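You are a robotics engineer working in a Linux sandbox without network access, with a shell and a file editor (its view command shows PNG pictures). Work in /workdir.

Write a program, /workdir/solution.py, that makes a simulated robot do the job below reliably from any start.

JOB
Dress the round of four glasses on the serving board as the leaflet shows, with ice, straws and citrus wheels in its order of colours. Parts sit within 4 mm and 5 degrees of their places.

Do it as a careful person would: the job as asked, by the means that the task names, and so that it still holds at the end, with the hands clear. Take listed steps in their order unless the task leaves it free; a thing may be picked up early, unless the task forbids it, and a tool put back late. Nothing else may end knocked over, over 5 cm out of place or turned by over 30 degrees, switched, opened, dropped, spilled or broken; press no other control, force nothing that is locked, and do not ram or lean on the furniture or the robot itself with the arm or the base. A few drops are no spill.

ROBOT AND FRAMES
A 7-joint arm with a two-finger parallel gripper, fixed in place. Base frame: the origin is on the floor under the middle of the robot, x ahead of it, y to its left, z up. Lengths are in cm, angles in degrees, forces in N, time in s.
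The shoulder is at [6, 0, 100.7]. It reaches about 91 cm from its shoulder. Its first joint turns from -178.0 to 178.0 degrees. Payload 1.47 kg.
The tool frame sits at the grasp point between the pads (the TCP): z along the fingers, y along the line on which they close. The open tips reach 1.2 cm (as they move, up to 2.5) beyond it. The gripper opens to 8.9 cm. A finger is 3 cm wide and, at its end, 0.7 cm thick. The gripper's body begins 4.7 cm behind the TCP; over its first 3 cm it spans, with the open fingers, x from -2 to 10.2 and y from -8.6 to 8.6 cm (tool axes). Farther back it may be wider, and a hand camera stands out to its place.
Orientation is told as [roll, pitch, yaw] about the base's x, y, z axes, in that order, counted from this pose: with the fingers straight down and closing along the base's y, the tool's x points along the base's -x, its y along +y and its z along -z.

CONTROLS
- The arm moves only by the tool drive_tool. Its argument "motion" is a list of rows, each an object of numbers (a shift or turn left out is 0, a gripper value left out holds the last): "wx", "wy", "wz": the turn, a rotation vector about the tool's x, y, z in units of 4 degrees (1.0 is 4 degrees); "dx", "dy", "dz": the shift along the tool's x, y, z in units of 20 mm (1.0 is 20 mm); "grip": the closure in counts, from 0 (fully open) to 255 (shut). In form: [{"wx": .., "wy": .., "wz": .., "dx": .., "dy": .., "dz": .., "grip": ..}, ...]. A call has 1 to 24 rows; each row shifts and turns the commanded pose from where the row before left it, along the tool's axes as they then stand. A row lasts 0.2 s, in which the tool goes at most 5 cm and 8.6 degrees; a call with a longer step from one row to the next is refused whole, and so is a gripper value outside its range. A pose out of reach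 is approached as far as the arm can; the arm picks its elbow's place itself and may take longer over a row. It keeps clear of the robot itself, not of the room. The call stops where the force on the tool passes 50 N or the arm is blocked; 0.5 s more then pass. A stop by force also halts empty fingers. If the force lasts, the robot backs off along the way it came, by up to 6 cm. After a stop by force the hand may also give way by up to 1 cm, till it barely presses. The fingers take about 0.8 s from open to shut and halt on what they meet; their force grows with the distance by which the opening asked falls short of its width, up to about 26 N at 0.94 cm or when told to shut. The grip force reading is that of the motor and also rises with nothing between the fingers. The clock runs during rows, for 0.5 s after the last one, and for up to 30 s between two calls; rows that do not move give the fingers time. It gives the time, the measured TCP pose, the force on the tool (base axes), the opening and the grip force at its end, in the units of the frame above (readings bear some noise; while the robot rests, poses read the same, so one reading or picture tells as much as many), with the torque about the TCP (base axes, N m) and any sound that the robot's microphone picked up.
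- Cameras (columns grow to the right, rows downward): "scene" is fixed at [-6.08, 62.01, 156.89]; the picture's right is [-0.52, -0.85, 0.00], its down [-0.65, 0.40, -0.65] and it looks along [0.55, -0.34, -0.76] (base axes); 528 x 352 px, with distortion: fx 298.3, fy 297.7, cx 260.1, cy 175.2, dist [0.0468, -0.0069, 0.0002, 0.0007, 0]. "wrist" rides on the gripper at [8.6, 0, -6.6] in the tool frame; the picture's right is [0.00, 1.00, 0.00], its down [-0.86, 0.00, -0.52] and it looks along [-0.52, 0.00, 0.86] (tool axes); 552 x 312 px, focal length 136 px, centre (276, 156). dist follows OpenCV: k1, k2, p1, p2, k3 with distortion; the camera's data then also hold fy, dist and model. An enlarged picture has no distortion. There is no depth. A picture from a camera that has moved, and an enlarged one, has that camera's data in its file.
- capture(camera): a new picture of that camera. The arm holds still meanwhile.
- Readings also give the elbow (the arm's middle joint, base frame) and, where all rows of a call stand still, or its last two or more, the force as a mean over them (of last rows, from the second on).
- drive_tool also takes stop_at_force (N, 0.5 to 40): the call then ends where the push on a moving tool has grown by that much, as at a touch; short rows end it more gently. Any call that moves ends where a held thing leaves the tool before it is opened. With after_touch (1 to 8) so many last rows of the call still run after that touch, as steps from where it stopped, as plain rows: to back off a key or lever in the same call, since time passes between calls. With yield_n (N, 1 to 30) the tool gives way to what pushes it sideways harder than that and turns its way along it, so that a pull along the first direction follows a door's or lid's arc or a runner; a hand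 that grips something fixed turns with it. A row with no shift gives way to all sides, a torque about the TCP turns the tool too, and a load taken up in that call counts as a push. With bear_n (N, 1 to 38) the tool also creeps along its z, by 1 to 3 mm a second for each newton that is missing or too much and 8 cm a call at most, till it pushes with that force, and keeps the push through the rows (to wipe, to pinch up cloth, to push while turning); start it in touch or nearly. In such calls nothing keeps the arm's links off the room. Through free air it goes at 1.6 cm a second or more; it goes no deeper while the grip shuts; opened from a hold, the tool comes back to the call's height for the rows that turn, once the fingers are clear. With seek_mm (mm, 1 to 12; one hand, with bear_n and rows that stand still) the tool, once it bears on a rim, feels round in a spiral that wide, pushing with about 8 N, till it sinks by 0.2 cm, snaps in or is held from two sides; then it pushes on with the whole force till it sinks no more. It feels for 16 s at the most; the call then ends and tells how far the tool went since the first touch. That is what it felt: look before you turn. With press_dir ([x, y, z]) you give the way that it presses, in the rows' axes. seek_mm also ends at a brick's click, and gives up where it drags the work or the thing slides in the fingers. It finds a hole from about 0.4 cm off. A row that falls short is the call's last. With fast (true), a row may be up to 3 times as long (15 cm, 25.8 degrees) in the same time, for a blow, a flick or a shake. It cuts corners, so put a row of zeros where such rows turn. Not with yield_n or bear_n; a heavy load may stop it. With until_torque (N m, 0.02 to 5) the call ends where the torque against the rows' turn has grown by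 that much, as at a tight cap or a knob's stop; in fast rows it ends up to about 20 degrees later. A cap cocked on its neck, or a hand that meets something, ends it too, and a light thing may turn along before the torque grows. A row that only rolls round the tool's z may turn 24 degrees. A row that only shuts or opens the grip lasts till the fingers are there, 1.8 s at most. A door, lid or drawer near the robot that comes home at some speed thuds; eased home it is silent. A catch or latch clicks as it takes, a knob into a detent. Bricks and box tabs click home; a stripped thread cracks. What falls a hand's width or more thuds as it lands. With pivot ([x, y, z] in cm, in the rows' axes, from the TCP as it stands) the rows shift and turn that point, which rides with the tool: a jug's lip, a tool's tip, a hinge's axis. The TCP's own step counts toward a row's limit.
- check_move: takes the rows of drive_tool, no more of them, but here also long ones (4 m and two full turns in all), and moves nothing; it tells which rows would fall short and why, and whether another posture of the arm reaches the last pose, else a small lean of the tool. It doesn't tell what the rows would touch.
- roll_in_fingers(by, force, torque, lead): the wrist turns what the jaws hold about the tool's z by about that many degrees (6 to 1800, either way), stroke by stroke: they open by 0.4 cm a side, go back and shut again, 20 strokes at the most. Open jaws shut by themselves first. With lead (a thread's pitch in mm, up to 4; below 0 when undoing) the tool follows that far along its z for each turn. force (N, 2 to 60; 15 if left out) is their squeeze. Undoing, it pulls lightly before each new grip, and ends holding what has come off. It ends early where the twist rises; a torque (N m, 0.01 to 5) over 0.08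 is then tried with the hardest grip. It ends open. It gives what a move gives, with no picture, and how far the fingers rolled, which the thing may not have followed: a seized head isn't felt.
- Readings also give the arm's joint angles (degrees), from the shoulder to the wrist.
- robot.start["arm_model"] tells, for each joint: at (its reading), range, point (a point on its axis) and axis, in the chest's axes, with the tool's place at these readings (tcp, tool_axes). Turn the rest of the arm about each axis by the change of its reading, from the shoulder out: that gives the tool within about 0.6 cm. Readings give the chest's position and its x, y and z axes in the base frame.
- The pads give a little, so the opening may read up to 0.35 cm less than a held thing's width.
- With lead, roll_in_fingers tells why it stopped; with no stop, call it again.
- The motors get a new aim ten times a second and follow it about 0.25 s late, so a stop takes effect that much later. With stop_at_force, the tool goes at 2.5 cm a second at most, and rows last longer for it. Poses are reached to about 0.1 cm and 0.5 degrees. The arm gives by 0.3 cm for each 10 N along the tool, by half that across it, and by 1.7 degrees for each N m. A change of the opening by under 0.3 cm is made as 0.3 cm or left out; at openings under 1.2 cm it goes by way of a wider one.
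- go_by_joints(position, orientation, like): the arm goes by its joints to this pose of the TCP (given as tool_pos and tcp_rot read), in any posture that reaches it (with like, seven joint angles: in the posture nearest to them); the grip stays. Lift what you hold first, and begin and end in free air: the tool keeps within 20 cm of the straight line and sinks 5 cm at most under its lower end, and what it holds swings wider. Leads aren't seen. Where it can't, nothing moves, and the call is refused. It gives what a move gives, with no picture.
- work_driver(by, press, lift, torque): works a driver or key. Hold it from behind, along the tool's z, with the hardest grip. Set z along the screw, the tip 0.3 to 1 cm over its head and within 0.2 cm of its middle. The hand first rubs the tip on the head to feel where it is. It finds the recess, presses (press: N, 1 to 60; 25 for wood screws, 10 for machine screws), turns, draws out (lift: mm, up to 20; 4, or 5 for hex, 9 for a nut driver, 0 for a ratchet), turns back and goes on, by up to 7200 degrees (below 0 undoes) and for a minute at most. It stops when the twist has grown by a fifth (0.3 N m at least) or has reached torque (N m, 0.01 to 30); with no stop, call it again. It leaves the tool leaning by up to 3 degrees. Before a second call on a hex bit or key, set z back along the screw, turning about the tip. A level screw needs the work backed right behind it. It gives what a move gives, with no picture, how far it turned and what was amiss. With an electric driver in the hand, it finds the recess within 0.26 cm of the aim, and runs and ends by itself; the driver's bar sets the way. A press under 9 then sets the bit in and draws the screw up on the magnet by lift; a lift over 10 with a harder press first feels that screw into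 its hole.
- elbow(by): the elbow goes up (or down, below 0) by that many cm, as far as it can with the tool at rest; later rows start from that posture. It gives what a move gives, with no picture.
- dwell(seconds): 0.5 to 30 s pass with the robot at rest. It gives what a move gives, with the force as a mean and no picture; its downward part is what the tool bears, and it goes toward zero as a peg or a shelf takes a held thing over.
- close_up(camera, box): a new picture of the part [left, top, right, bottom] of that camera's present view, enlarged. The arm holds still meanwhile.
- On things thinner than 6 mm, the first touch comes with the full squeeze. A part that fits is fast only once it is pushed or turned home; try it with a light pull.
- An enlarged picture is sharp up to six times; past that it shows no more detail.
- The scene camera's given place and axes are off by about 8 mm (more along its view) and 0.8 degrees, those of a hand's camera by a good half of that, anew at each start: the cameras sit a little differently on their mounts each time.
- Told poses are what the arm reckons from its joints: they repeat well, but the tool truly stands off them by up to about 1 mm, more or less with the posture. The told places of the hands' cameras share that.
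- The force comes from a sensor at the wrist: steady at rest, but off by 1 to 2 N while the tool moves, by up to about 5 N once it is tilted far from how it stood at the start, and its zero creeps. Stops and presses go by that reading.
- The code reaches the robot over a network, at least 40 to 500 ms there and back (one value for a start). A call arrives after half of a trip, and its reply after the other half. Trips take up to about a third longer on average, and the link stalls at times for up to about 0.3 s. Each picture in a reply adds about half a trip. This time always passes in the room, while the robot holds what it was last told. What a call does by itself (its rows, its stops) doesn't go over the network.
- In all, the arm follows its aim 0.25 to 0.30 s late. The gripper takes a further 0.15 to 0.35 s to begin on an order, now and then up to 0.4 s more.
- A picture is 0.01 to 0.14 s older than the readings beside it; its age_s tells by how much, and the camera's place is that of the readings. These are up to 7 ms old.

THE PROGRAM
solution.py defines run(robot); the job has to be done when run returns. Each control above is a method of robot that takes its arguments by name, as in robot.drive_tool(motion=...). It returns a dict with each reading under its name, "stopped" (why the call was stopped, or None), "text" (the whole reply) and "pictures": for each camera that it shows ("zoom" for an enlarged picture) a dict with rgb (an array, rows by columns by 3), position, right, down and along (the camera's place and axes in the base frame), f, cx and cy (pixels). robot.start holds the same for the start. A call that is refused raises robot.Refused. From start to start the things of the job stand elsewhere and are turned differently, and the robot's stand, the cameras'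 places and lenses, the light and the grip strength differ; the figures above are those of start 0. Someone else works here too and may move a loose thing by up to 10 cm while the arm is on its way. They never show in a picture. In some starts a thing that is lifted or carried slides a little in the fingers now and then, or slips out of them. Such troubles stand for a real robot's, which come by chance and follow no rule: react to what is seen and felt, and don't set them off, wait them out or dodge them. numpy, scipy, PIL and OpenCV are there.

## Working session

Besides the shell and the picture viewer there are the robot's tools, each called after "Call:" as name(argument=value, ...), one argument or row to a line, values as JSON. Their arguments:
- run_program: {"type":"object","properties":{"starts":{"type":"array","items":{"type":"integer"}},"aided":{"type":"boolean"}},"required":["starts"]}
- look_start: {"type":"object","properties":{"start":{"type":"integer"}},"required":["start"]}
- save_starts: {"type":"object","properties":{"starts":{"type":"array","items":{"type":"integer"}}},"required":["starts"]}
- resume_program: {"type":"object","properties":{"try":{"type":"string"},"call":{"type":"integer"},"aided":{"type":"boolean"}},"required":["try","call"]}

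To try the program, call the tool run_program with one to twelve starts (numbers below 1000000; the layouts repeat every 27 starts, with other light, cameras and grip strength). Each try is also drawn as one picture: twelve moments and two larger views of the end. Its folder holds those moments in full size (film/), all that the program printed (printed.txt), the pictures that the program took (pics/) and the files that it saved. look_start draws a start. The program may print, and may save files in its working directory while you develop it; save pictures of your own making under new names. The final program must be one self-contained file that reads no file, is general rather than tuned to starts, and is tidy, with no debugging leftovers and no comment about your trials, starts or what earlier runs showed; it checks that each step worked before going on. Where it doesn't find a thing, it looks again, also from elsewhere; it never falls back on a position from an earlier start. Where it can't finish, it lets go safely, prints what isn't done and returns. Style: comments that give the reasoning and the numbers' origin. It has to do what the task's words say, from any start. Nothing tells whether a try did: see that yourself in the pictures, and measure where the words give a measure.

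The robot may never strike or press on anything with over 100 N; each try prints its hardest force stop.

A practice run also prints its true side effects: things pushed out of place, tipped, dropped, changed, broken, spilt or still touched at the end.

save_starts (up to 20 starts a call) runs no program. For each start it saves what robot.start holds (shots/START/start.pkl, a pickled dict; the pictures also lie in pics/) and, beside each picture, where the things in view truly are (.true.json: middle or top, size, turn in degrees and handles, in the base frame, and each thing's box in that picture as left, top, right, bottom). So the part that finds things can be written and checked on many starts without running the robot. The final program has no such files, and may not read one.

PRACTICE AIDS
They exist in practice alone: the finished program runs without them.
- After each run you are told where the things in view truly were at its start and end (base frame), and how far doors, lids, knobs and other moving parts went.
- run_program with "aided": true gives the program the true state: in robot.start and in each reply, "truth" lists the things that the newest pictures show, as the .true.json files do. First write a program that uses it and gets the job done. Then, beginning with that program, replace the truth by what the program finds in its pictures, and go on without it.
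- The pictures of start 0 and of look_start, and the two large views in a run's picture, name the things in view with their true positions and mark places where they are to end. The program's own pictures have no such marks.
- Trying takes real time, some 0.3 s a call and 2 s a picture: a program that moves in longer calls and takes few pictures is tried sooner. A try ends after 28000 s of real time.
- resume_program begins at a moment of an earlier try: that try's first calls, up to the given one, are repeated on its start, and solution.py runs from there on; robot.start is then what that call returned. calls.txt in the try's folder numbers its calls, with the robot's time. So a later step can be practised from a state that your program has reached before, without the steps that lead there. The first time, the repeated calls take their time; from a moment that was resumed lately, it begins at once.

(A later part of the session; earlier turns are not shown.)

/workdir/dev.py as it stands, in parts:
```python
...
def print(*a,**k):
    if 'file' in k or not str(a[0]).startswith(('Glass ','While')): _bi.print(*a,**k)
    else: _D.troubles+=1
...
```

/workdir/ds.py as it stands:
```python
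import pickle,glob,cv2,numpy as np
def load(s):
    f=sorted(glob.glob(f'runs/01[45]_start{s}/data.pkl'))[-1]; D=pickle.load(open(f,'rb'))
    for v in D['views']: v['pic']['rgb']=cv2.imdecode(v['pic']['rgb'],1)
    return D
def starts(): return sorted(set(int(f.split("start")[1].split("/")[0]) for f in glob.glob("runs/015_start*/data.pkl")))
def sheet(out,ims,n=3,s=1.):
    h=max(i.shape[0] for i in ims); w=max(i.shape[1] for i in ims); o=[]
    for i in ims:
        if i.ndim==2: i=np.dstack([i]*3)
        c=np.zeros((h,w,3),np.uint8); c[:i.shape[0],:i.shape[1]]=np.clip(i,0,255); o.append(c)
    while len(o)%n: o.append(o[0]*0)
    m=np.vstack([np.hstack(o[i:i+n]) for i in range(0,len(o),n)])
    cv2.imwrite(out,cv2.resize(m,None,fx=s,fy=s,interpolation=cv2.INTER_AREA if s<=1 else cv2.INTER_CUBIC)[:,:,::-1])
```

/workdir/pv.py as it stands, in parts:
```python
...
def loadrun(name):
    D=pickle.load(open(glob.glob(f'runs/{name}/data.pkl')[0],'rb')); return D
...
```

```bash
cd /workdir && cat src/h_find.py src/c_glass.py
```

```text
# ---------------------------------------------------------------------------------------------
# Finding the things
# ---------------------------------------------------------------------------------------------
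# Scores above which a spotted part is surely one, and below which it surely is none.
SURE = {"glass": 0.21, "ice": 0.58, "straw": 0.5, "wheel": 0.45}
HOPELESS = {"glass": 0.1, "ice": 0.35, "straw": 0.3, "wheel": 0.25}
THREE_SIDES = (-60, 60, 180)     # two views can't tell the height of what lies in line with them
STAND_STRAW_TOP, STAND_WHEEL = 19.8, 4.4    # heights over the table in the garnish stand
PARTS = ([("glass", None), ("ice", None)] + [("straw", colour) for colour in STRAW_INKS]
         + [("wheel", colour) for colour in WHEEL_INKS if colour])


class Hopeless(Trouble):
    """A part has been looked for all over the table, in vain."""


def is_sure(thing):
    return thing.score > SURE[thing.kind]


def number(kind, colour):
    """How many such parts there are."""
    return 4 if kind in ("glass", "ice") and colour is None else 1


def refit(views, thing, spread, reach):
    """Fit a thing anew; `spread` has three shifts and three turns.  Returns pose and support."""
    if thing.kind == "glass":
        pose, support = (fit_lying_glass if thing.lying else fit_glass)(views, thing.pose, spread[:5], reach)
    elif thing.kind == "ice":
        pose, support = fit_ice(views, thing.pose, spread, reach)
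    elif thing.kind == "straw":
        pose, support = fit_straw(views, thing.pose, thing.colour, spread[:5], reach)
    else:
        pose, support = fit_wheel(views, thing.pose, thing.colour, [*spread[:4], spread[5]], reach)
    return pose, mean_support(support)


class Finder:
    """Fills the room with the board, the leaflet and the loose parts, and measures them."""

    def __init__(self, arm):
        self.arm, self.room = arm, arm.room
        self.board = None
        self.leads = {part: [] for part in PARTS}   # what may be a part, besides those in the room
        self.mistakes = []      # what was taken for a part, but wasn't there on a closer look
        self.sweeps = 0
        self.first_views = []   # of the table, before anything was touched

    def sweep(self, middle, span=65):
        """Overlapping pictures of all that is in reach; each sweep looks from other places."""
        arm, table, views = self.arm, self.room.table, []
        shift = (0.0, 0.5, 0.25)[self.sweeps % 3]
        self.sweeps += 1
        for camera_r, point_r, step, way in (58, 70, 19, 1), (35, 38, 30, -1):
            for angle in np.arange(-span + shift * step, span + 1, step)[::way]:
                out = heading(middle + angle)
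                views.append(arm.look(at_height(arm.shoulder + point_r * out, table + 8), 21,
                                      at_height(arm.shoulder + camera_r * out, table + 47)))
        return views

    def find_board(self):
        """Find the board, calibrate the camera on it, and see which side has the brass plate."""
        arm, top = self.arm, TABLE_GUESS + BOARD[2]
        everywhere = around(arm.shoulder, 85)
        score, board = spot_board([View(arm.robot.start["pictures"]["scene"])], everywhere, top)
        # The arm starts with its camera turned inwards and its last joint near the limit.
        out = arm.outward(board.p if score > 0.4 else arm.pose.p)
        arm.slide(arm.pose.lifted_to(top + 36))
        arm.travel(Pose(at_height(arm.shoulder + 42 * heading(out), top + 36), tool_axes(out, 0)))
        if score <= 0.4:
            scene = View(arm.call("capture", camera="scene")["pictures"]["scene"])
            score, board = spot_board([scene], everywhere, top)
        if score <= 0.4:
            score, board = spot_board(self.sweep(0, 130), everywhere, top)
        if score <= 0.4:
            raise Trouble("the serving board was not found")
        if board.R[:, 1] @ (board.p - arm.shoulder) < 0:
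            board = upright(board.p, board.yaw + 180)
        for _ in range(3):
            # Seen with the hand turned in different ways, the board tells the camera's error from its own.
            views = [arm.look(board.p, 15, board([x, y, 36]), board.yaw + 90 + twist)
                     for x, y, twist in ((-22, -6, -60), (-12, -2, -75), (0, -16, 0), (0, 0, 0), (0, 13, 0),
                                         (12, -2, 75), (22, -6, 60))]
            board = respot_board(views, board)
            board, mount, support = fit_board(views, board, arm.mount, (20, 14, 10, 7, 4, 2, 2))
            if mean_support(support) > 0.55 and np.nanmin(support) > 0.3:
                break
        else:
            raise Trouble("the serving board could not be measured")
        arm.mount = mount
        for view in views:
            view.camera = view.told.nudged(arm.mount)
        self.room.table = board.p[2] - BOARD[2]
        self.ahead = board      # the board's frame with y away from the robot
        self.table_top = Area(board, (-62, 55), (-42, 42))
        sides = [board, upright(board.p, board.yaw + 180)]
        for attempt in range(3):
            contrasts = [plate_contrast(views, side) for side in sides]
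            if max(contrasts) > max(0.05, 2 * min(contrasts)):
                break
            views = [arm.look(side([0, -BOARD[1] / 2, -1]), 7, side([6 * attempt - 6, -20, 36])) for side in sides]
        self.board = self.room.add("board", sides[int(np.argmax(contrasts))])

    def board_stands(self, view):
        """Whether this picture shows the board where it is known to be."""
        pose, _, support = fit_board([view], self.board.pose, reaches=(8, 4, 2, 2))
        return mean_support(support) > 0.28 and apart(pose.p, self.board.pose.p) < 0.4

    def follow_board(self):
        """Measure the board anew, in case someone has moved it, and with it all that it carries."""
        old = self.board.pose
        views = self.arm.look_round(old.p, 24, self.room.table + 48, 10)
        pose, support = best_fit(fit_board(views, guess)[::2] for guess in (old, respot_board(views, old)))
        if mean_support(support) > 0.25 and apart(pose.p, old.p) > 0.25:
            for thing in self.room.things:
                if thing.served or thing is self.board:
                    thing.pose = pose @ old.inverse() @ thing.pose

    def survey(self):
        """Look over the table for the first time: the leaflet, and all the parts."""
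        views, leaflet = [], None
        for _ in range(3):
            views += self.sweep(self.arm.outward(self.ahead.p) + 8)
            if leaflet is None:
                score, page = find_leaflet(views, Area(self.ahead, (-45, 45), (5, 50)), self.room.table)
                leaflet = self.room.add("leaflet", page) if score > 0.45 else None
            self.take_stock(views, self.table_top, PARTS)
            if leaflet and all(sum(map(is_sure, self.room.loose(*part))) == number(*part) for part in PARTS):
                break
        if leaflet is None:
            raise Trouble("the leaflet was not found")
        self.room.headroom, self.first_views = GLASS_H + MAT + 2, views
        return leaflet

    def read(self, leaflet):
        """The colours of straws and wheels, in the leaflet's order."""
        readings, panel = [], leaflet.pose([-2, 9, 0])
        for aside, up in (0, 22), (8, 26), (-8, 26):
            camera = panel + leaflet.pose.R[:, 0] * aside + 14 * leaflet.pose.axis * [1, 1, 0] + up * UP
            view = self.arm.look(panel, 6, camera)
            readings.append(read_leaflet(view, leaflet.pose))
            if readings[-1][0] < 35:
                break
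        else:
            print("The leaflet's colours were hard to tell; going by the clearest picture.")
        return min(readings, key=lambda reading: reading[0])[1:]

    def spot(self, views, area, kind, colour, floor):
        """Scores and poses of such parts as they are laid out, on a surface of this height."""
        if kind == "glass":
            return spot_glasses(views, area, floor)
        if kind == "ice":
            return spot_ice(views, area, floor)
        if kind == "straw":
            return [spot_straw(views, area, colour, floor + STAND_STRAW_TOP)]
        return [spot_wheel(views, area, colour, floor + STAND_WHEEL)]

    def spot_fallen(self, views, area, kind, colour):
        """Scores and poses of such parts as a fall may leave them."""
        table = self.room.table
        if kind == "straw":
            return [spot_fallen_straw(views, area, colour, table)]
        if kind == "wheel":
            return []
        found = [(score, pose) for score, pose in self.spot(views, area, kind, colour, table + BOARD[2] - MAT / 2)
                 if self.board.distance(at_height(pose.p, table + 1)) < 1]
        if kind == "glass":
            found += [(self.newness(pose, support), pose)
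                      for support, pose in spot_lying_glasses(views, area, table)]
        return found

    def newness(self, pose, support):
        """A lying glass's score.  The steel rack looks much like one, but was there from the start."""
        before = showing(self.first_views, pose(-UP * GLASS_H / 2))
        return (support - (overall(fit_lying_glass(before, pose, [0.1] * 5, 3)[1]) if before else 0.3)) / 2

    def take_stock(self, views, area, parts):
        """Spot these parts in the area, and put the likeliest into the room."""
        for kind, colour in parts:
            found = [(*entry, False) for entry in self.spot(views, area, kind, colour, self.room.table)]
            if self.first_views:
                found += [(*entry, True) for entry in self.spot_fallen(views, area, kind, colour)]
            leads = [lead for lead in self.room.loose(kind, colour) + self.leads[kind, colour]
                     if is_sure(lead) or not area.holds(lead.middle)]
            self.restock(kind, colour, leads + [Thing(kind, pose, colour, score, fallen)
                                                for score, pose, fallen in found if score > HOPELESS[kind]])

    def restock(self, kind, colour, leads):
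        """Take the best leads for true, until the room has as many such parts as there must be."""
        room, self.leads[kind, colour] = self.room, []
        room.things = [thing for thing in room.things if thing not in room.loose(kind, colour)]
        for lead in sorted(leads, key=lambda lead: -lead.score):
            # What misled before gets one more chance, if it now looks right.
            misled = sum(old.kind == kind and apart(old.middle, lead.middle) < 2 for old in self.mistakes)
            if misled > is_sure(lead) or not self.has_room(lead):
                continue
            known = sum((thing.kind, thing.colour) == (kind, colour) for thing in room.things)
            (room.things if known < number(kind, colour) else self.leads[kind, colour]).append(lead)

    def has_room(self, lead):
        """No two things share a place, and only what has fallen can be on the board."""
        if lead.lying or lead.fallen:
            return all(thing.distance(lead.middle) > 0 and (thing.kind != lead.kind or thing.colour
                                                            or apart(thing.middle, lead.middle) > 2.5)
                       for thing in self.room.things)
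        return self.board.distance(at_height(lead.middle, self.room.table + 1)) > 0 and all(
            thing.distance(lead.middle) > 1 and apart(thing.middle, lead.middle) > 2.5
            for thing in self.room.things)

    def locate(self, kind, colour):
        """A loose part of this kind, freshly measured.  One that is gone is looked for round about."""
        arm, swept = self.arm, 0
        for _ in range(10):
            known = self.room.loose(kind, colour)
            if not known and swept == 2:
                break
            if not known or (not any(map(is_sure, known)) and not swept):
                swept += 1
                self.take_stock(self.sweep(arm.outward(self.ahead.p) + 8), self.table_top, [(kind, colour)])
                continue
            thing = min(known, key=lambda thing: (not is_sure(thing), thing.lying,
                                                  apart(thing.middle, arm.shoulder)))
            if self.measure(thing):
                return thing
            self.mistakes.append(thing)
            self.search_round(thing)
        raise Hopeless(f"no {Thing(kind, Pose(UP), colour)} was found")

    def search_round(self, thing):
        """Look for a part that isn't where it was: moved by up to 10 cm, or fallen and rolled farther."""
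        views = self.arm.look_round(thing.middle, 20, self.room.table + 44, 11, 0, THREE_SIDES)
        thing.score = 0.0
        self.take_stock(views, around(thing.middle, 22), [(thing.kind, thing.colour)])

    def measure(self, thing):
        """Measure a loose part from close by.  Tells whether it is there."""
        arm, table = self.arm, self.room.table
        if thing.kind == "glass" and thing.lying:
            views = arm.look_round(thing.middle, 9, table + 32, 9, 0, THREE_SIDES)
            pose, support = refit(views, thing, [1, 1, 1, 8, 8, 0], 20)
            pose, support = rim_first(views, pose), support * (self.newness(pose, support) > 0.15)
        elif thing.kind == "straw" and thing.fallen:
            views = arm.look_round(thing.middle, 11, thing.middle[2] + 30, 10, 0, THREE_SIDES)
            support, pose = spot_fallen_straw(views, around(thing.middle, 11), thing.colour, table)
        elif thing.kind == "glass":
            views = arm.look_round(thing.pose.p, 5.5, table + 33, 7, 2)
            pose, support = refit(views, thing, [3, 3, 1, 15, 15, 0], 24)
            # A glass stands upright, or leans by 7 degrees or more with its foot on the mat's edge.
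            if pose.tilt < 4:
                pose = upright(pose.p)
        elif thing.kind == "ice":
            views = arm.look_round(thing.middle if thing.lying else thing.pose.p, 6 if thing.lying else 4.5,
                                   table + 31, 6, 3)
            spread = [0.3, 1, 1, 15, 0.1, 0.1] if thing.lying else [1, 1, 0.3, 0.1, 0.1, 15]
            guesses = [thing.pose.nudged([0, 0, 0, 0, 0, angle]) for angle in (0, -30, 30)]
            pose, support = best_fit(verify_ice(views, guess, spread, 12)
                                     for guess in guesses[:1 if thing.lying else 3])
            support = mean_support(support)
        elif thing.kind == "straw":
            views = arm.look_round(thing.pose([0, 0, -3]), 6, table + 39, 7, 7)
            pose, support = refit(views, thing, [1, 1, 0.5, 2, 2, 0], 14)
        else:
            views = arm.look_round(thing.pose.p, 4.5, table + 30, 5, 2)
            pose, support = refit(views, thing, [1, 1, 0.2, 1, 0, 15], 12)
        if support > 0.5:
            thing.pose, thing.score = pose, 1.0
        return support > 0.5


# ---------------------------------------------------------------------------------------------
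# Glasses: a pose is that of the rim's middle, with z along the glass
# ---------------------------------------------------------------------------------------------
def shifted(image, offset):
    """The image as seen from `offset` cells (x, y) farther on."""
    matrix = np.float32([[1, 0, -offset[0]], [0, 1, -offset[1]]])
    return cv2.warpAffine(image, matrix, image.shape[::-1], borderMode=cv2.BORDER_REPLICATE)


def spot_glasses(views, area, table):
    """Scores and rough poses of glasses.  A rim is a thin ring, bright in the blue channel."""
    cell = 0.2
    grid = area.grid(cell, table + GLASS_H + MAT / 2)
    total, count = np.zeros((2,) + grid.shape[:2], np.float32)
    for view in views:
        uv = view.project(grid)
        blue, seen = sample(view.map("blue"), uv), view.inside(uv).astype(np.float32)
        rings, shares = np.zeros((2,) + blue.shape, np.float32)
        for out in heading(np.arange(0, 180, 15.0))[:, :2]:
            line = blue - np.maximum(shifted(blue, 2 * out), shifted(blue, -2 * out))
            line = np.tanh(np.maximum(line, 0) / 0.06) * seen
            # A cell of slack either way allows for a glass that leans or stands on the mat.
            line = np.max([line, 0.8 * shifted(line, out), 0.8 * shifted(line, -out)], 0)
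            for side in (-1, 1):
                rings += shifted(line, side * out * RIM_R / cell) / 24
                shares += shifted(seen, side * out * RIM_R / cell) / 24
        # Clutter raises the score all round; a true ring makes a narrow peak.
        rings = cv2.dilate(rings - cv2.blur(rings, (11, 11)), np.ones((5, 5)))
        total += rings
        count += shares
    score = cv2.GaussianBlur(total / (np.maximum(count, 1) + 0.5), (0, 0), 1.5)
    return [(value, upright(grid[row, col])) for row, col, value in peaks(score, 8, 5 / cell)]


def fit_glass(views, pose, spread, reach):
    """Fit the rim's circle.  `spread` has three shifts and two turns, along the pose's axes."""
    points, outs = circle(RIM_R, 60)

    def outline(x, view):
        placed = pose.nudged(np.r_[x, 0])
        out = outs @ placed.R.T
        return across(view, placed(points), np.cross(placed.axis, out), out) + (True,)

    def width(view):
        return 0.19 * view.pixels_per_cm(pose.p)

    def bright_line(view, uv):
        return ridge(sample(view.map("blue"), uv), width(view))

    def grey_line(view, uv):
        # Once found, the rim is told by its own grey, for against the leaflet it is the darker.
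        grey = np.median(sample(view.colours, view.project(pose(points))), 0)
        return band(-0.3 * np.tanh(unlike(sample(view.colours, uv), grey) / 0.15), width(view))

    for respond, reaches in (bright_line, narrowing(reach, 4)), (grey_line, (4, 2, 2)):
        x, support = fit_outline(views, outline, spread, reaches, respond, 0.04, slack(views))
        pose = pose.nudged(np.r_[x, 0])
    return pose, support


def fit_lying_glass(views, pose, spread, reach):
    """Fit the silhouette of a glass on its side, which is paler than what it lies on."""
    end, along = Pose(UP * GLASS_H / 2), np.linspace(0.5, GLASS_H - 0.5, 26)
    middle = pose @ end.inverse()

    def outline(x, view):
        placed = middle.nudged(np.r_[x, 0]) @ end
        return cylinder_outline(view, placed.p, placed.axis, GLASS_R, GLASS_H, along)[:3]

    x, support = fit_outline(views, outline, spread, narrowing(reach, 2), icy_edge, 0.025, slack(views))
    return middle.nudged(np.r_[x, 0]) @ end, support


def rim_first(views, pose):
    """The lying glass's pose at its open end.  At the other, the floor draws a ring on the wall."""
    def ring(view, end):
        outs = circle(1.0, 90)[1]
        wall = GLASS_R * outs[outs @ unit(end.inverse()(view.camera.p) * [1, 1, 0]) > 0.25]
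        depths = GLASS_FLOOR + np.arange(-0.4, 1.45, 0.1)
        shades = sample(view.map("icy"), view.project(end(wall[:, None] - depths[:, None] * UP)))
        steps = np.tanh(np.abs(shades[:, 4:] - shades[:, :-4]) / 0.15).mean(0)
        return steps[:5].max() - steps[8:].mean()

    ends = pose, pose.nudged([0, 0, -GLASS_H, 180, 0, 0])
    return min(ends, key=lambda end: sum(ring(view, end) for view in views))


def spot_lying_glasses(views, area, table):
    """Supports and poses of glasses that have fallen over, on the table or on the board."""
    cell, found = 0.35, []
    points, outs = rectangle(GLASS_H + 0.6, 2 * GLASS_R + 0.2, cell, 0.3)
    for floor in MAT / 3, BOARD[2]:
        grid = area.grid(cell, table + floor + GLASS_R)
        field = edge_field(views, grid, "icy")
        score, yaws = match_outline(field, cell, points, -outs, np.arange(0, 180, 5.0))
        for row, col, value in peaks(score, 5, 4 / cell):
            seeing = showing(views, grid[row, col])
            axes = turn(UP * (area.frame.yaw + yaws[row, col])) @ turn([0, 90, 0])
            if value > 0.12 and seeing:
                guess = Pose(grid[row, col] + axes[:, 2] * GLASS_H / 2, axes)
                pose, support = fit_lying_glass(seeing, guess, [0.7, 1, 1, 6, 4], 8)
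                found.append((overall(support), pose))
    return found


def spot_held_glass(view, pose):
    """Pose and support of a glass between the pads, which may have slid down and a little aside."""
    lines = cv2.morphologyEx(view.map("blue"), cv2.MORPH_TOPHAT, np.ones((15, 15)))
    x, z = np.meshgrid(np.arange(-2, 2.01, 0.1), np.arange(0.5, -GRIPS["glass"].depth - 0.5, -0.1))
    middles = pose(np.stack([x, 0 * x, z], -1))
    pixels = [view.project(middles + point) for point in circle(RIM_R, 40)[0] @ pose.R.T]
    score = sum(np.tanh(sample(lines, uv) / 0.1) * view.inside(uv) for uv in pixels)
    guesses = [pose] + [Pose(middles[row, col], pose.R) for row, col, _ in peaks(score, 3, 4)]
    fits = [fit_glass([view], guess, [0.12, 0.2, 0.5, 0.3, 5], 16) for guess in guesses]
    # A rim that shows edge on fits at any distance, so a move aside has to earn its place.
    return max(fits, key=lambda fit: mean_support(fit[1]) - 0.2 * abs(pose.inverse()(fit[0].p)[0]))
```

```bash
cd /workdir && cat dev.py x5.py build.py; ls runs | tail -30
```

```text
# ======================= DEV WRAPPER (never part of the final program) =======================
import pickle as _pk, time as _tm, traceback as _tb
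_run=run
import builtins as _bi
def print(*a,**k):
    if 'file' in k or not str(a[0]).startswith(('Glass ','While')): _bi.print(*a,**k)
    else: _D.troubles+=1
class _Dev:
    truth=[]; job=None; log=[]; n=0; clock=0; pics=0; cases=[]; views=[]; troubles=0
_D=_Dev
class _Robot:
    def __init__(s,r): s._r=r; s.start=r.start; s.Refused=r.Refused; _D.truth=list(r.start.get('truth',[]))
    def __getattr__(s,name):
        def f(**k):
            if _last: _flush()
            try: r=getattr(s._r,name)(**k)
            except s.Refused as e: _p('REFUSED',name,e,_f(k.get('like',0),0)); raise
            if name=='go_by_joints' and np.abs(np.subtract(r['joint angles'],k['like'])).max()>6: _p('LIKE',_f(k['like'],0),'got',_f(r['joint angles'],0))
            _D.n+=1; _D.clock=r.get('clock',_D.clock)
            if r.get('pictures'): _D.pics+=1
            if 'truth' in r and r.get('pictures'): _D.truth=r['truth']
            _D.log.append(dict(n=_D.n,name=name,args=k,**{a:b for a,b in r.items() if a not in('pictures','truth')}))
            if r.get('stopped') and 'as much as' not in r['stopped']: _p('STOP',r['stopped'])
            return r
        return f
_out=open('log.txt','w')
_last=[]
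def _p(*a):
    if _last: _flush()
    print('[%d p%d %.0fs]'%(_D.n,_D.pics,_D.clock),*a,file=_out,flush=True)
def _flush():
    L=_last[:]; del _last[:]; best={}
    for e in L:
        k=(e[1],e[2],tuple(e[3]))
        if k not in best: best[k]=e
        elif e[0]>best[k][0]+.01: best[k]=e[:5]+(best[k][5],)+e[6:]
    for _,kind,ctx,ids,sup,p0,p1 in best.values():
        _p('   fit',kind,ctx,ids,'sup',_f(sup),'mv',_f(p0.inverse()(p1.p)),'rot',_f(turn_of(p0.R.T@p1.R),1),_err(kind,p1))
_f=lambda v,n=2:' '.join('%.*f'%(n,x) for x in np.atleast_1d(v))
_NM={'glass':'glass','ice':'ice b','straw':'cocktail straw','wheel':'wheel','board':'board'}
def _pol(a,p): return np.array([a.outward(p.p),apart(p.p,a.shoulder),p.p[2],a.twist(p),np.degrees(np.arcsin(p.R[2,0]))])
def _true(kind,mid):
    c=[t for t in _D.truth if _NM[kind] in t['name']]
    return min(c,key=lambda t:np.linalg.norm(t['centre']-mid)) if c else None
def _err(kind,pose,R=None):
    mid=Thing(kind,pose).middle; t=_true(kind,mid)
    if t is None: return ''
    e=mid-t['centre']
    if R is None: R=upright(0*UP,_pol(_D.job.arm,_D.job.arm.pose)[[0,3]].sum()).R
    return 'err %s tilt %.1f/%d'%(_f(e@R),pose.tilt,t['tilt'])+(' yaw %.1f'%wrap(pose.yaw-t['yaw'],90) if kind in('ice','wheel','board') else '')
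_vi=View.__init__
def _vinit(s,picture,mount=np.zeros(6)):
    _vi(s,picture,mount); s.id=len(_D.views)
    pic={k:v for k,v in picture.items() if k!='rgb'}; pic['png']=cv2.imencode('.png',picture['rgb'])[1]
    a=_D.job.arm if _D.job else None
    _D.views.append(dict(pic=pic,mount=np.array(mount),truth=_D.truth,n=_D.n,tool=a and (a.pose.p,a.pose.R),width=a and a.width))
View.__init__=_vinit
_ctx=[]
def _wrapfit(name,kind):
    g=globals(); f=g[name]
    def w(views,pose,*a,**k):
        r=f(views,pose,*a,**k)
        if _ctx and _ctx[-1] not in('take_stock','survey','newness'):
            _D.cases.append(dict(ctx=_ctx[-1],kind=kind,views=[v.id for v in views],pose=(pose.p,pose.R),a=a,k=k,out=(r[0].p,r[0].R),sup=r[-1]))
            _last.append((np.nanmean(np.r_[r[-1],0]),kind,_ctx[-1],[v.id for v in views][-2:],r[-1][-2:],pose,r[0]))
            if 0: _p('   fit',kind,_ctx[-1],'v',[v.id for v in views][-2:],'sup',_f(r[-1][-2:]),'moved',_f(pose.inverse()(r[0].p)),'rot',_f(turn_of(pose.R.T@r[0].R),1),_err(kind,r[0]))
        return r
    g[name]=w
for _n,_k in(('fit_glass','glass'),('fit_lying_glass','glass'),('fit_ice','ice'),('fit_straw','straw'),('fit_wheel','wheel'),('fit_board','board')): _wrapfit(_n,_k)
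def _hook(cls,name,after=None,before=None):
    if not hasattr(cls,name): return
    f=getattr(cls,name)
    def w(s,*a,**k):
        _ctx.append(name)
        if before: before(s,*a,**k)
        try: r=f(s,*a,**k)
        except Trouble as e:
            if not hasattr(e,'seen'): e.seen=1; _p('TROUBLE in',name,e)
            raise
        finally: _ctx.pop()
        if after: after(s,r,*a,**k)
        return r
    setattr(cls,name,w)
def _stock(s,r,views,area,parts):
    for k in parts: _p('  leads',k,_f([l.score for l in s.room.loose(*k)]),'|',_f([l.score for l in s.leads[k]][:3]))
_hook(Finder,'take_stock',_stock)
_hook(Finder,'find_board',lambda s,r:_p('board',_f(s.board.pose.p),s.board.pose.yaw,'mount',_f(s.arm.mount)))
for _n in('survey','measure','newness'): _hook(Finder,_n)
_hook(Finder,'read',lambda s,r,*a:_p('leaflet',r))
_hook(Hand,'choose',lambda s,r,t,g:_p(' choose',t,'polar',_f(_pol(s.arm,r[1]),0),'cost',_f(s.arm.judge([r[1]],GRIPS[t.kind].opening,[t]))))
_hook(Hand,'pick',lambda s,r,*a:_p(' picked w',s.arm.width,'F',s.arm.squeeze))
_hook(Hand,'meets',lambda s,r,*a:_p('  meets',r,_f(s.arm.force,1),'sq',s.arm.squeeze))
_hook(Hand,'carry',lambda s,r,*a:_p(' carried polar',_f(_pol(s.arm,s.arm.pose),0)))
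_hook(Hand,'regard')
_hook(Hand,'lower',lambda s,r,*a,**k:_p(' lower rest %.2f'%r,'F',_f(s.arm.force,1),'T',_f(s.arm.torque)))
def _right(k):
    def f(s,r,i,*a):
        t=s.round[i][k]; pl=s.place(k,i); _p(' RIGHT' if r else ' WRONG',k,i,_f(pl.inverse()(t.pose.p)),'yaw %.1f tilt %.1f'%(wrap(t.pose.yaw-pl.yaw,90),t.pose.tilt))
    return f
for _n in STEPS: _hook(Job,_n+'_is_right',_right(_n))
for _n in('find_rim','nudge_ice','take_back','review'): _hook(Job,_n)
for _n in('board_stands','follow_board','search_round','locate'): _hook(Finder,_n,before=(lambda s,*a,_n=_n:_p(' !',_n)) if _n[0] in 'fs' else None)
_hook(Job,'serve',before=lambda s,k,i:_p('==',k,i))
_ji=Job.__init__
def _jinit(s,robot): _ji(s,robot); _D.job=s
Job.__init__=_jinit
def run(robot):
    t0=_tm.time()
    try: _run(_Robot(robot))
    except Exception: print(_tb.format_exc()[-700:]); _p(_tb.format_exc())
    _pk.dump(dict(log=_D.log,cases=_D.cases,views=_D.views,start={k:v for k,v in robot.start.items() if k!='pictures'}),open('data.pkl','wb'))
    print('calls',_D.n,'troubles',_D.troubles,'clock %.0f real %.0f'%(_D.clock,_tm.time()-t0))

# ---- injected slip-outs: the fingers open a little on the way, once for each listed part
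_DROPS={('glass',3),('straw',0)}
_ONLY=[('glass',0),('glass',1),('glass',2),('glass',3),('ice',0),('straw',0)]
ATTEMPTS=7
Job.wanted=lambda s:_ONLY
_carry=Hand.carry
def _xcarry(s,goals,height):
    job,arm=_D.job,s.arm; part=job.next_part()
    if part in _DROPS:
        _DROPS.discard(part); thing=arm.held
        rng=np.random.default_rng(int(abs(job.board.p[0]*1000))+len(_DROPS))
        costs=s.put_costs(thing.kind,goals,arm.grasp.inverse()); goal=goals[int(np.argmin(costs))][1]
        first,across,angles=arm.route(s.tool_for(goal).shifted(UP*height))
        arm.slide(first,step=4.0); arm.travel(across[int(rng.uniform(.05,.6)*len(across))])
        d=heading(rng.uniform(0,360)); arm.held=None
        rows=arm.rows([arm.pose.shifted(d*k*.7) for k in range(1,7)])
        rows[0]['grip']=int(255*(1-(GRIPS[thing.kind].width+1)/OPEN))
        arm.call('drive_tool',motion=rows); arm.grip(0); arm.held=thing
        _p('XX dropped',thing,_f(s.held_pose().p,0))
        raise Slipped('injected slip')
    return _carry(s,goals,height)
Hand.carry=_xcarry
import glob,sys
src=''.join(open(f).read() for f in sorted(glob.glob('src/*.py')))
open('sol.py','w').write(src)
if 'dev' in sys.argv: open('solution.py','w').write(src+open('dev.py').read())
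if 'final' in sys.argv: open('solution.py','w').write(src)
028_start0
028_start10
028_start15
028_start18
028_start19
028_start2
029_start0
029_start1
029_start2
029_start4
029_start5
029_start6
030_start10
030_start4
030_start5
030_start7
030_start8
030_start9
031_start10
031_start11
031_start13
031_start14
031_start7
031_start8
032_start0
032_start15
032_start17
032_start18
032_start19
032_start2
```

```bash
cd /workdir && grep -n "== straw" -A22 runs/032_start19/log.txt | tail -75 | cut -c1-190; cat t23.py
```

```text
130-[316 p96 505s]   meets False 0.2 -0.1 -0.2 sq 2.6
131-[317 p96 507s]   meets False 0.1 -0.2 0.0 sq 2.4
132-[318 p96 511s]   meets False 0.5 0.0 0.0 sq 2.0
133-[325 p98 520s]    fit glass find_rim [98, 99] sup 0.93 0.94 mv 0.05 0.04 -0.03 rot 0.0 0.0 0.0 err -0.06 -0.20 0.08 tilt 0.0/0
134-[325 p98 520s]    fit straw straw_is_right [98, 99] sup 0.67 0.76 mv 0.01 -0.36 0.04 rot -0.1 -0.2 -0.0 err -0.09 -0.13 -0.02 tilt 0.2/180
135-[325 p98 520s]  WRONG straw 0 0.01 -0.36 0.04 yaw 0.0 tilt 0.2
136-[325 p98 520s]  choose green straw polar 54 57 96 1 15 cost 0.00
137-[328 p99 524s]    fit straw pick [100] sup 0.84 mv 0.03 -0.05 -0.00 rot 0.3 0.0 -0.0 err -0.01 -0.16 -0.02 tilt 0.1/180
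138-[334 p99 538s]  picked w 0.68 F 1.9
139:[334 p99 538s] == straw 0
140-[336 p99 540s]  carried polar 54 58 111 -3 15
141-[337 p100 540s]    fit straw regard [101] sup 0.93 mv -0.00 -0.05 -0.00 rot 0.1 0.0 0.0 err -0.04 -0.19 -0.04 tilt 0.4/179
142-[338 p101 540s]    fit glass find_rim [102] sup 0.93 mv -0.03 -0.04 0.00 rot -0.0 0.0 0.0 err -0.02 -0.21 0.08 tilt 0.0/0
143-[340 p101 546s]   meets False 0.0 -0.2 0.0 sq 2.4
144-[343 p101 551s]  lower rest -0.07 F 0.0 -0.1 0.0 T -0.02 -0.01 -0.01
145-[344 p102 551s]    fit straw regard [103] sup 0.95 mv -0.00 -0.05 -0.00 rot 0.1 0.0 -0.0 err -0.11 -0.21 -0.06 tilt 0.5/180
146-[346 p102 554s]   meets False -0.3 -0.4 -0.4 sq 2.6
147-[347 p102 556s]   meets False 0.1 -0.4 -0.1 sq 2.1
148-[348 p102 560s]   meets False 0.1 0.4 0.0 sq 2.5
149-[355 p104 569s]    fit glass find_rim [104, 105] sup 0.90 0.95 mv 0.01 0.05 0.00 rot -0.0 0.0 -0.0 err -0.06 -0.17 0.08 tilt 0.0/0
150-[355 p104 569s]    fit straw straw_is_right [104, 105] sup 0.88 0.92 mv 1.95 -0.58 -0.06 rot 1.6 5.5 -0.0 err -0.04 -0.21 -0.08 tilt 5.7/174
151-[355 p104 569s]  WRONG straw 0 1.95 -0.58 -0.07 yaw 39.4 tilt 5.7
152-[355 p104 569s]  choose green straw polar 52 57 95 -3 11 cost 0.00
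153-[358 p105 573s]    fit straw pick [106] sup 0.81 mv -0.06 -0.01 -0.00 rot 0.1 0.0 -0.0 err -0.00 -0.21 -0.08 tilt 5.8/174
154-[364 p105 586s]  picked w 0.64 F 1.3
155:[364 p105 586s] == straw 0
156-[365 p105 587s]  carried polar 54 58 111 -3 10
157-[366 p106 587s]    fit straw regard [107] sup 0.98 mv 0.00 -0.03 -0.00 rot 0.5 -0.0 -0.0 err -0.06 -0.15 -0.06 tilt 0.5/179
158-[367 p107 587s]    fit glass find_rim [108] sup 0.92 mv -0.02 -0.03 0.00 rot -0.0 0.0 0.0 err -0.02 -0.18 0.08 tilt 0.0/0
159-[369 p107 593s]   meets False 0.4 -0.1 0.0 sq 1.0
160-[372 p107 598s]  lower rest -0.07 F 0.4 -0.1 0.1 T -0.01 0.03 0.01
161-[373 p108 598s]    fit straw regard [109] sup 1.00 mv -0.00 -0.05 -0.00 rot -0.1 -0.1 -0.0 err -0.12 -0.17 -0.06 tilt 0.7/179
162-[375 p108 601s]   meets False 0.0 -0.1 -0.1 sq 0.9
163-[376 p108 603s]   meets False 0.7 0.0 0.1 sq 1.5
164-[377 p108 608s]   meets False 0.1 0.0 0.1 sq 1.5
165-[384 p110 616s]    fit glass find_rim [110, 111] sup 0.94 0.93 mv 0.03 0.00 0.00 rot -0.0 0.0 -0.0 err -0.01 -0.21 0.08 tilt 0.0/0
166-[384 p110 616s]    fit straw straw_is_right [110, 111] sup 0.76 0.92 mv 0.01 -0.36 -0.03 rot 0.3 0.0 -0.0 err 0.01 -0.12 -0.09 tilt 0.3/180
167-[384 p110 616s]  WRONG straw 0 0.01 -0.36 -0.03 yaw 0.0 tilt 0.3
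168-[384 p110 616s]  choose green straw polar 54 57 96 5 15 cost 0.00
169-[385 p110 619s] LIKE 53 7 0 106 2 52 -7 got 47 7 6 106 1 52 -6
170-[387 p111 621s]    fit straw pick [112] sup 0.90 mv -0.04 -0.03 -0.00 rot -0.0 0.0 0.0 err -0.04 -0.16 -0.09 tilt 0.3/180
171-[393 p111 634s]  picked w 0.68 F 2.2
172:[393 p111 634s] == straw 0
173-[395 p111 636s]  carried polar 54 58 111 -3 15
174-[396 p112 636s]    fit straw regard [113] sup 0.93 mv -0.00 -0.05 -0.00 rot 0.1 -0.2 0.0 err 0.03 -0.13 -0.07 tilt 0.2/179
175-[397 p113 636s]    fit glass find_rim [114] sup 0.93 mv -0.00 -0.02 0.00 rot -0.0 0.0 0.0 err -0.02 -0.22 0.08 tilt 0.0/0
176-[399 p113 642s]   meets False 0.6 -0.1 -0.2 sq 1.1
177-[402 p113 648s]  lower rest -0.35 F 0.0 0.0 -0.1 T -0.02 -0.03 -0.01
178-[403 p114 648s]    fit straw regard [115] sup 0.95 mv -0.00 -0.05 -0.00 rot 0.4 0.2 -0.0 err -0.21 -0.15 -0.16 tilt 0.8/179
179-[405 p114 651s]   meets False 0.1 -0.1 0.2 sq 1.2
180-[406 p114 653s]   meets False 0.0 -0.1 0.2 sq 0.9
181-[407 p114 658s]   meets False 0.2 -0.3 -0.2 sq 1.4
182-[414 p116 666s]    fit glass find_rim [116, 117] sup 0.95 0.93 mv 0.01 0.02 0.01 rot 0.0 0.0 0.0 err 0.07 -0.20 0.10 tilt 0.0/0
183-[414 p116 666s]    fit straw straw_is_right [116, 117] sup 0.78 0.92 mv 0.05 0.35 -0.00 rot -2.7 0.9 39.3 err -0.01 -0.18 -0.05 tilt 2.8/177
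184-[414 p116 666s]  WRONG straw 0 0.05 0.35 -0.00 yaw 39.3 tilt 2.8
185-[414 p116 666s]  choose green straw polar 54 58 96 -1 12 cost 0.00
186-[417 p117 670s]    fit straw pick [118] sup 0.90 mv -0.05 -0.02 -0.00 rot 0.3 0.0 -0.0 err -0.12 -0.14 -0.05 tilt 2.8/177
187-[437 p117 703s]  picked w 0.64 F 2.9
188:[437 p117 703s] == straw 0
189-[438 p117 704s]  carried polar 54 58 111 -3 15
190-[439 p118 704s]    fit straw regard [119] sup 0.88 mv -0.00 -0.06 -0.00 rot -0.2 0.2 -0.0 err -0.10 -0.16 -0.12 tilt 0.2/180
191-[440 p119 704s]    fit glass find_rim [120] sup 0.92 mv -0.03 -0.00 -0.00 rot 0.0 0.0 -0.0 err -0.01 -0.20 0.10 tilt 0.0/0
192-[442 p119 710s]   meets False 0.2 0.2 0.0 sq 2.2
193-[445 p119 715s]  lower rest -0.09 F 0.2 -0.1 0.3 T -0.01 0.00 -0.01
194-[446 p120 715s]    fit straw regard [121] sup 0.98 mv -0.00 -0.02 -0.00 rot 0.3 0.0 -0.0 err -0.08 -0.12 -0.06 tilt 0.6/179
195-[448 p120 719s]   meets False 0.2 0.1 -0.2 sq 2.4
196-[449 p120 721s]   meets False 0.0 -0.1 -0.1 sq 2.2
197-[450 p120 725s]   meets False 0.3 -0.1 -0.2 sq 2.7
198-[457 p122 734s]    fit glass find_rim [122, 123] sup 0.93 0.93 mv 0.01 0.02 -0.01 rot -0.0 0.0 -0.0 err -0.06 -0.18 0.08 tilt 0.0/0
199-[457 p122 734s]    fit straw straw_is_right [122, 123] sup 0.92 0.96 mv -2.39 -0.82 -0.16 rot -0.7 -7.1 39.4 err -0.00 -0.07 -0.14 tilt 7.0/173
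200-[457 p122 734s]  WRONG straw 0 -2.39 -0.82 -0.16 yaw 39.6 tilt 7.0
201-[457 p122 734s]  choose green straw polar 56 57 95 -6 22 cost 0.00
202-[460 p123 738s]    fit straw pick [124] sup 0.84 mv -0.06 -0.04 -0.00 rot -0.1 0.0 -0.0 err -0.03 -0.11 -0.14 tilt 7.1/173
203-[466 p123 751s]  picked w 0.64 F 2.5
204-[467 p123 752s] LIKE 62 2 0 98 -12 62 15 got 55 2 6 98 -13 62 15
from pv import *
import sys
f=lambda v,n=2:' '.join('%5.*f'%(n,x) for x in np.atleast_1d(v))
D=loadrun(sys.argv[1]); ctx={c['views'][-1]:(c['ctx'],c) for c in D['cases']}
B=[t for v in D['views'] for t in v['truth'] if 'board' in t['name']][-1]; R=turn(UP*B['yaw']); g0=np.array(B['centre'])+R[:,0]*recess_x(int(sys.argv[4]) if len(sys.argv)>4 else 0)
for i in range(int(sys.argv[2]),int(sys.argv[3])):
    T=D['views'][i]['truth']; o=[]
    near=lambda n:min([t for t in T if n in t['name']],key=lambda t:apart(t['centre'],g0),default=None)
    for n in 'glass','ice b','cocktail straw':
        t=near(n); o.append(f(((np.array(t['centre'])-g0)@R)[:2])+' z%.2f t%d'%(t['centre'][2],t['tilt']) if t and apart(t['centre'],g0)<4 else '-')
    k,c=ctx.get(i,('',None)); m=''
    if c and c['kind']=='straw': P=Pose(*c['out']); m='top '+f(((P.p-g0)@R)[:2])+' foot '+f(((P([0,0,-19])-g0)@R)[:2])
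    print(i,k[:8].ljust(8),' | '.join(o),m)
```

```bash
cd /workdir && for r in runs/029_* runs/030_* runs/031_*; do echo $r $(grep -c "RIGHT straw" $r/log.txt) $(grep -c "WRONG straw" $r/log.txt) $(grep -c "WRONG wheel" $r/log.txt); done; grep -h "WRONG straw" runs/029_*/log.txt runs/030_*/log.txt | cut -c1-100
```

```text
runs/029_start0 12 4 0
runs/029_start1 8 1 0
runs/029_start2 12 8 0
runs/029_start4 6 2 0
runs/029_start5 6 2 0
runs/029_start6 8 0 0
runs/030_start10 12 2 0
runs/030_start4 12 2 0
runs/030_start5 11 3 0
runs/030_start7 9 5 0
runs/030_start8 12 2 0
runs/030_start9 12 2 0
runs/031_start10 0 0 0
runs/031_start11 0 0 0
runs/031_start13 0 0 0
runs/031_start14 2 0 0
runs/031_start7 0 0 0
runs/031_start8 0 0 0
[344 p93 591s]  WRONG straw 0 -0.14 -0.30 -0.09 yaw -0.0 tilt 0.3
[551 p142 944s]  WRONG straw 0 0.07 -0.31 -0.13 yaw -0.0 tilt 0.1
[567 p150 968s]  WRONG straw 0 0.08 -0.31 -0.09 yaw 0.0 tilt 0.0
[592 p155 1012s]  WRONG straw 0 0.11 -0.45 -0.07 yaw 0.0 tilt 0.8
[430 p112 597s]  WRONG straw 3 -0.45 -0.68 0.01 yaw -0.0 tilt 2.5
[342 p91 524s]  WRONG straw 0 0.14 -0.39 -0.11 yaw 0.1 tilt 0.7
[375 p96 574s]  WRONG straw 0 0.26 -0.43 -0.12 yaw 0.1 tilt 1.0
[496 p122 757s]  WRONG straw 3 0.02 -0.31 0.03 yaw -0.0 tilt 0.1
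[526 p127 805s]  WRONG straw 3 0.27 0.40 0.02 yaw 0.1 tilt 3.6
[561 p132 861s]  WRONG straw 3 -2.72 -1.51 -0.42 yaw 0.7 tilt 9.0
[688 p166 1059s]  WRONG straw 3 1.36 0.21 -0.10 yaw 0.1 tilt 5.1
[692 p168 1063s]  WRONG straw 3 1.38 0.16 0.03 yaw 0.1 tilt 5.0
[717 p173 1106s]  WRONG straw 3 -0.21 -1.62 -0.06 yaw -0.3 tilt 6.2
[379 p102 664s]  WRONG straw 2 -0.28 -0.41 -0.08 yaw -0.0 tilt 0.2
[406 p107 713s]  WRONG straw 2 -0.15 -0.38 -0.09 yaw 0.0 tilt 0.7
[737 p241 1132s]  WRONG straw 3 2.11 -0.34 -0.09 yaw -0.1 tilt 6.9
[741 p243 1135s]  WRONG straw 3 2.11 -0.34 -0.13 yaw -0.1 tilt 7.2
[289 p88 443s]  WRONG straw 1 -1.98 -0.57 -0.10 yaw -44.7 tilt 6.1
[537 p158 844s]  WRONG straw 2 -2.37 -0.87 -0.16 yaw -44.6 tilt 8.1
[439 p130 795s]  WRONG straw 1 2.12 -0.56 -0.38 yaw 42.0 tilt 6.6
[653 p190 1198s]  WRONG straw 1 2.32 -0.43 -0.70 yaw 42.0 tilt 9.4
[352 p103 544s]  WRONG straw 2 2.01 -0.52 -0.18 yaw -0.1 tilt 6.1
[386 p113 599s]  WRONG straw 1 -2.38 -0.99 -0.18 yaw 0.4 tilt 8.0
[603 p173 958s]  WRONG straw 1 2.27 -0.72 -0.09 yaw -0.1 tilt 6.9
[411 p126 631s]  WRONG straw 1 -2.15 -0.78 -0.13 yaw 43.1 tilt 6.6
[443 p136 686s]  WRONG straw 2 -1.96 -0.49 -0.10 yaw 43.2 tilt 5.9
[480 p146 744s]  WRONG straw 1 -2.13 -0.43 -0.21 yaw 43.3 tilt 6.5
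[626 p186 979s]  WRONG straw 1 -2.04 -0.46 0.09 yaw 43.2 tilt 5.5
[694 p206 1088s]  WRONG straw 1 -1.80 -0.71 -0.12 yaw 43.1 tilt 4.6
[507 p148 723s]  WRONG straw 1 -2.31 -0.88 -0.02 yaw -5.4 tilt 7.7
[543 p158 777s]  WRONG straw 2 -1.99 -0.52 -0.11 yaw -5.5 tilt 5.9
[434 p127 677s]  WRONG straw 2 -2.14 -0.39 -0.18 yaw 44.5 tilt 7.0
[475 p137 740s]  WRONG straw 1 1.82 -0.32 -0.02 yaw 44.2 tilt 5.6
```

```bash
cd /workdir && cat pv.py | head -30; cat x2.py | head -60; python - <<'E'
from pv import *
D=loadrun('030_start7'); v=D['views'][150]; print(v['truth'][:3]); print(D['log'][400])
E
```

```text
from sol import *
from ds import sheet
import pickle,glob
def loadrun(name):
    D=pickle.load(open(glob.glob(f'runs/{name}/data.pkl')[0],'rb')); return D
def getview(D,i):
    d=D['views'][i]
    if 'V' not in d:
        p=dict(d['pic']); p['rgb']=cv2.imdecode(p['png'],1); v=View(p,d['mount']); d['V']=v
        if d['tool'] is not None and 'dist' not in p:
            v.fingers=finger_mask(v,Pose(*d['tool']),d['width'])
    return d['V']
def dots(v,uv,k=1,col=(0,255,0),im=None):
    if im is None: im=np.ascontiguousarray(cv2.resize(v.rgb,None,fx=k,fy=k,interpolation=cv2.INTER_CUBIC))
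    for p in uv: cv2.circle(im,tuple(np.round(((np.clip(p,-999,2000)+.5)*k-.5)*16).astype(int)),14,col,-1,cv2.LINE_AA,4)
    return im
def model(v,kind,pose):
    if kind=='glass': return v.project(pose(circle(RIM_R,40)[0]))
    if kind=='ice': uv,n,u=block_outline(v,block_edges(.5),pose,True); u=u|block_outline(v,block_edges(.5),pose,False)[2]; return uv[u]
    if kind=='straw': uv,n,u,_=cylinder_outline(v,pose.p,pose.axis,STRAW_R,STRAW_H,np.linspace(0,19,20)); return uv[u]
    if kind=='wheel': a=pose.R[:,1]; uv,n,u,_=cylinder_outline(v,pose.p+a*WHEEL_T/2,a,WHEEL_R,WHEEL_T,np.linspace(.2,.5,4)); return uv[u]
    if kind=='board': return v.project(pose(board_edges()[0]))
def show(D,i,k=1):
    v=getview(D,i); im=dots(v,[],k)
    if v.fingers is not None:
        for c in cv2.findContours(np.uint8(v.fingers),cv2.RETR_LIST,cv2.CHAIN_APPROX_SIMPLE)[0]: cv2.polylines(im,[np.int32(c*k)],True,(0,160,255),1)
    last={}
    for c in D['cases']:
        if i in c['views'] and (c['kind'] not in last or np.nanmean(c['sup'])>np.nanmean(last[c['kind']]['sup'])): last[c['kind']]=c
    for c in last.values():

# ---- straw release experiment
def _sT(job,index,tag,fit=True):
    arm=job.arm; g=job.round[index]['glass'].pose.p; B=upright(g,job.board.yaw)
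    arm.call('close_up',camera='wrist',box=[161,60,391,190])
    o=''
    for key,z in ('straw',85.9),('ice b',80.8):
        c=[t for t in _D.truth if key in t['name'] and apart(t['centre'],g)<3]
        if c: p=B.inverse()(c[0]['centre']); o+=' %s %.2f %.2f z%.1f t%d'%(key[0],p[0],p[1],c[0]['centre'][2],c[0]['tilt'])
    return tag+o
def _xrun(robot):
    job=Job(robot); f,arm,hand,room=job.finder,job.arm,job.hand,job.room
    f.find_board(); job.colours['straw'],job.colours['wheel']=f.read(f.survey())
    for i in range(4): job.serve('glass',i)
    for i in 1,2: job.serve('ice',i)
    rng=np.random.default_rng(int(abs(job.board.p[0]*100)))
    order=list(rng.permutation(6))+list(rng.permutation(6))+list(rng.permutation(6))
    for k,mode in enumerate(order):
        index=1+k%2; wall,end=mode%2,mode//2
        try:
            if 'straw' in job.round[index]: job.straw_is_right(index); job.take_back('straw',index)
            back=job.board.R[:,1]
            yaw=job.bring('straw',index,GLASS_DEPTH+SLIDE+1); job.find_rim(index)
            goal=upright(job.place('straw',index).p-0.02*back,yaw)
            o=0.15*wall
            for outwards,height in (-0.5,GLASS_DEPTH+1),(-0.5,ICE_H+2),(o,ICE_H+1),(o,ICE_H-1):
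                if hand.meets(goal.shifted(outwards*back+height*UP)): raise Trouble('met')
            arm.slide(hand.tool_for(goal).shifted(UP*5)); arm.slide(hand.tool_for(goal).shifted(UP*0.8),step=.4)
            L=[_sT(job,index,'pre')]
            hand.lower(goal,0.8,0.8); L.append(_sT(job,index,'floor'))
            if end==0: arm.slide(arm.pose.shifted(UP*0.1))
            if end==2: arm.slide(arm.pose.shifted(UP*0.3))
            e=goal.inverse()@hand.held_pose(); e=upright(0*UP,job.board.yaw).inverse()(hand.held_pose()([0,0,-19])-goal([0,0,-19]))
            thing=arm.held; thing.pose=hand.held_pose(); job.enter(thing,index); arm.held=None; room.things.append(thing)
            arm.grip(1.4); L.append(_sT(job,index,'open'))
            arm.slide(arm.pose.shifted(UP*5.1),step=1.0); L.append(_sT(job,index,'up'))
            arm.call('dwell',seconds=8); L.append(_sT(job,index,'late'))
            _p('XX wall',wall,'end',end,'foot',_f(e),' | '.join(L))
        except Trouble as t:
            _p('XX trouble',t); job.recover(t,index)
_run=_xrun
[{'name': 'serving board', 'centre': [44.4, 39.4, 75.1], 'size': [35.0, 9.1, 2.2], 'yaw': -43.0, 'tilt': 0, 'foot_top_z': [74.0, 76.2]}, {'name': 'collins glass', 'centre': [35.0, 48.2, 81.9], 'size': [5.5, 5.5, 13.5], 'yaw': -160.0, 'tilt': 0, 'foot_top_z': [75.2, 88.7]}, {'name': 'long ice block', 'centre': [53.5, 49.5, 78.4], 'size': [2.8, 2.8, 8.8], 'yaw': 177.0, 'tilt': 0, 'foot_top_z': [74.0, 82.8]}]
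{'n': 401, 'name': 'drive_tool', 'args': {'motion': [{'dx': -0.022699958469047488, 'dy': -0.009446309208556158, 'dz': 0.0635605686469276, 'wx': 0.02998953346419277, 'wy': -0.016397681881456877, 'wz': 0.008659538315947178}, {'dx': -0.022632836237288956, 'dy': -0.00929948396225555, 'dz': 0.06360614027570932, 'wx': 0.02998953346419244, 'wy': -0.016397681881456554, 'wz': 0.008659538315947348}, {'dx': -0.02256557327664055, 'dy': -0.009152604327884006, 'dz': 0.06365132752421232, 'wx': 0.0299895334641927, 'wy': -0.01639768188145659, 'wz': 0.008659538315947745}]}, 'stopped': None, 'text': "clock: 614.4\ntool_pos: [48.75, 38.21, 95.36]\ntcp_rot: [0.4, 10.7, 137.0]\ncontact_force: [0.1, 0.1, -0.7]\nft_torque: [-0.03, 0.01, -0.01]\ngrip_width: 0.68\ngrasp_force: 1.2\njoint angles: [47.0, 20.6, -1.5, 92.9, -11.1, 67.1, 93.1]\nelbow: [16.49, 11.0, 126.31]\njoints allow a turn about the tool's z of: [90.0, -280.0]\nchest position: [0.01, 0.0, 100.71]\nchest axes: [[1.0, 0.0, 0.0], [0.0, 1.0, 0.0], [0.0, 0.0, 1.0]]", 'clock': 614.4, 'tool_pos': [48.75, 38.21, 95.36], 'tcp_rot': [0.4, 10.7, 137.0], 'contact_force': [0.1, 0.1, -0.7], 'ft_torque': [-0.03, 0.01, -0.01], 'grip_width': 0.68, 'grasp_force': 1.2, 'joint angles': [47.0, 20.6, -1.5, 92.9, -11.1, 67.1, 93.1], 'elbow': [16.49, 11.0, 126.31], "joints allow a turn about the tool's z of": [90.0, -280.0], 'chest position': [0.01, 0.0, 100.71], 'chest axes': [[1.0, 0.0, 0.0], [0.0, 1.0, 0.0], [0.0, 0.0, 1.0]]}
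```

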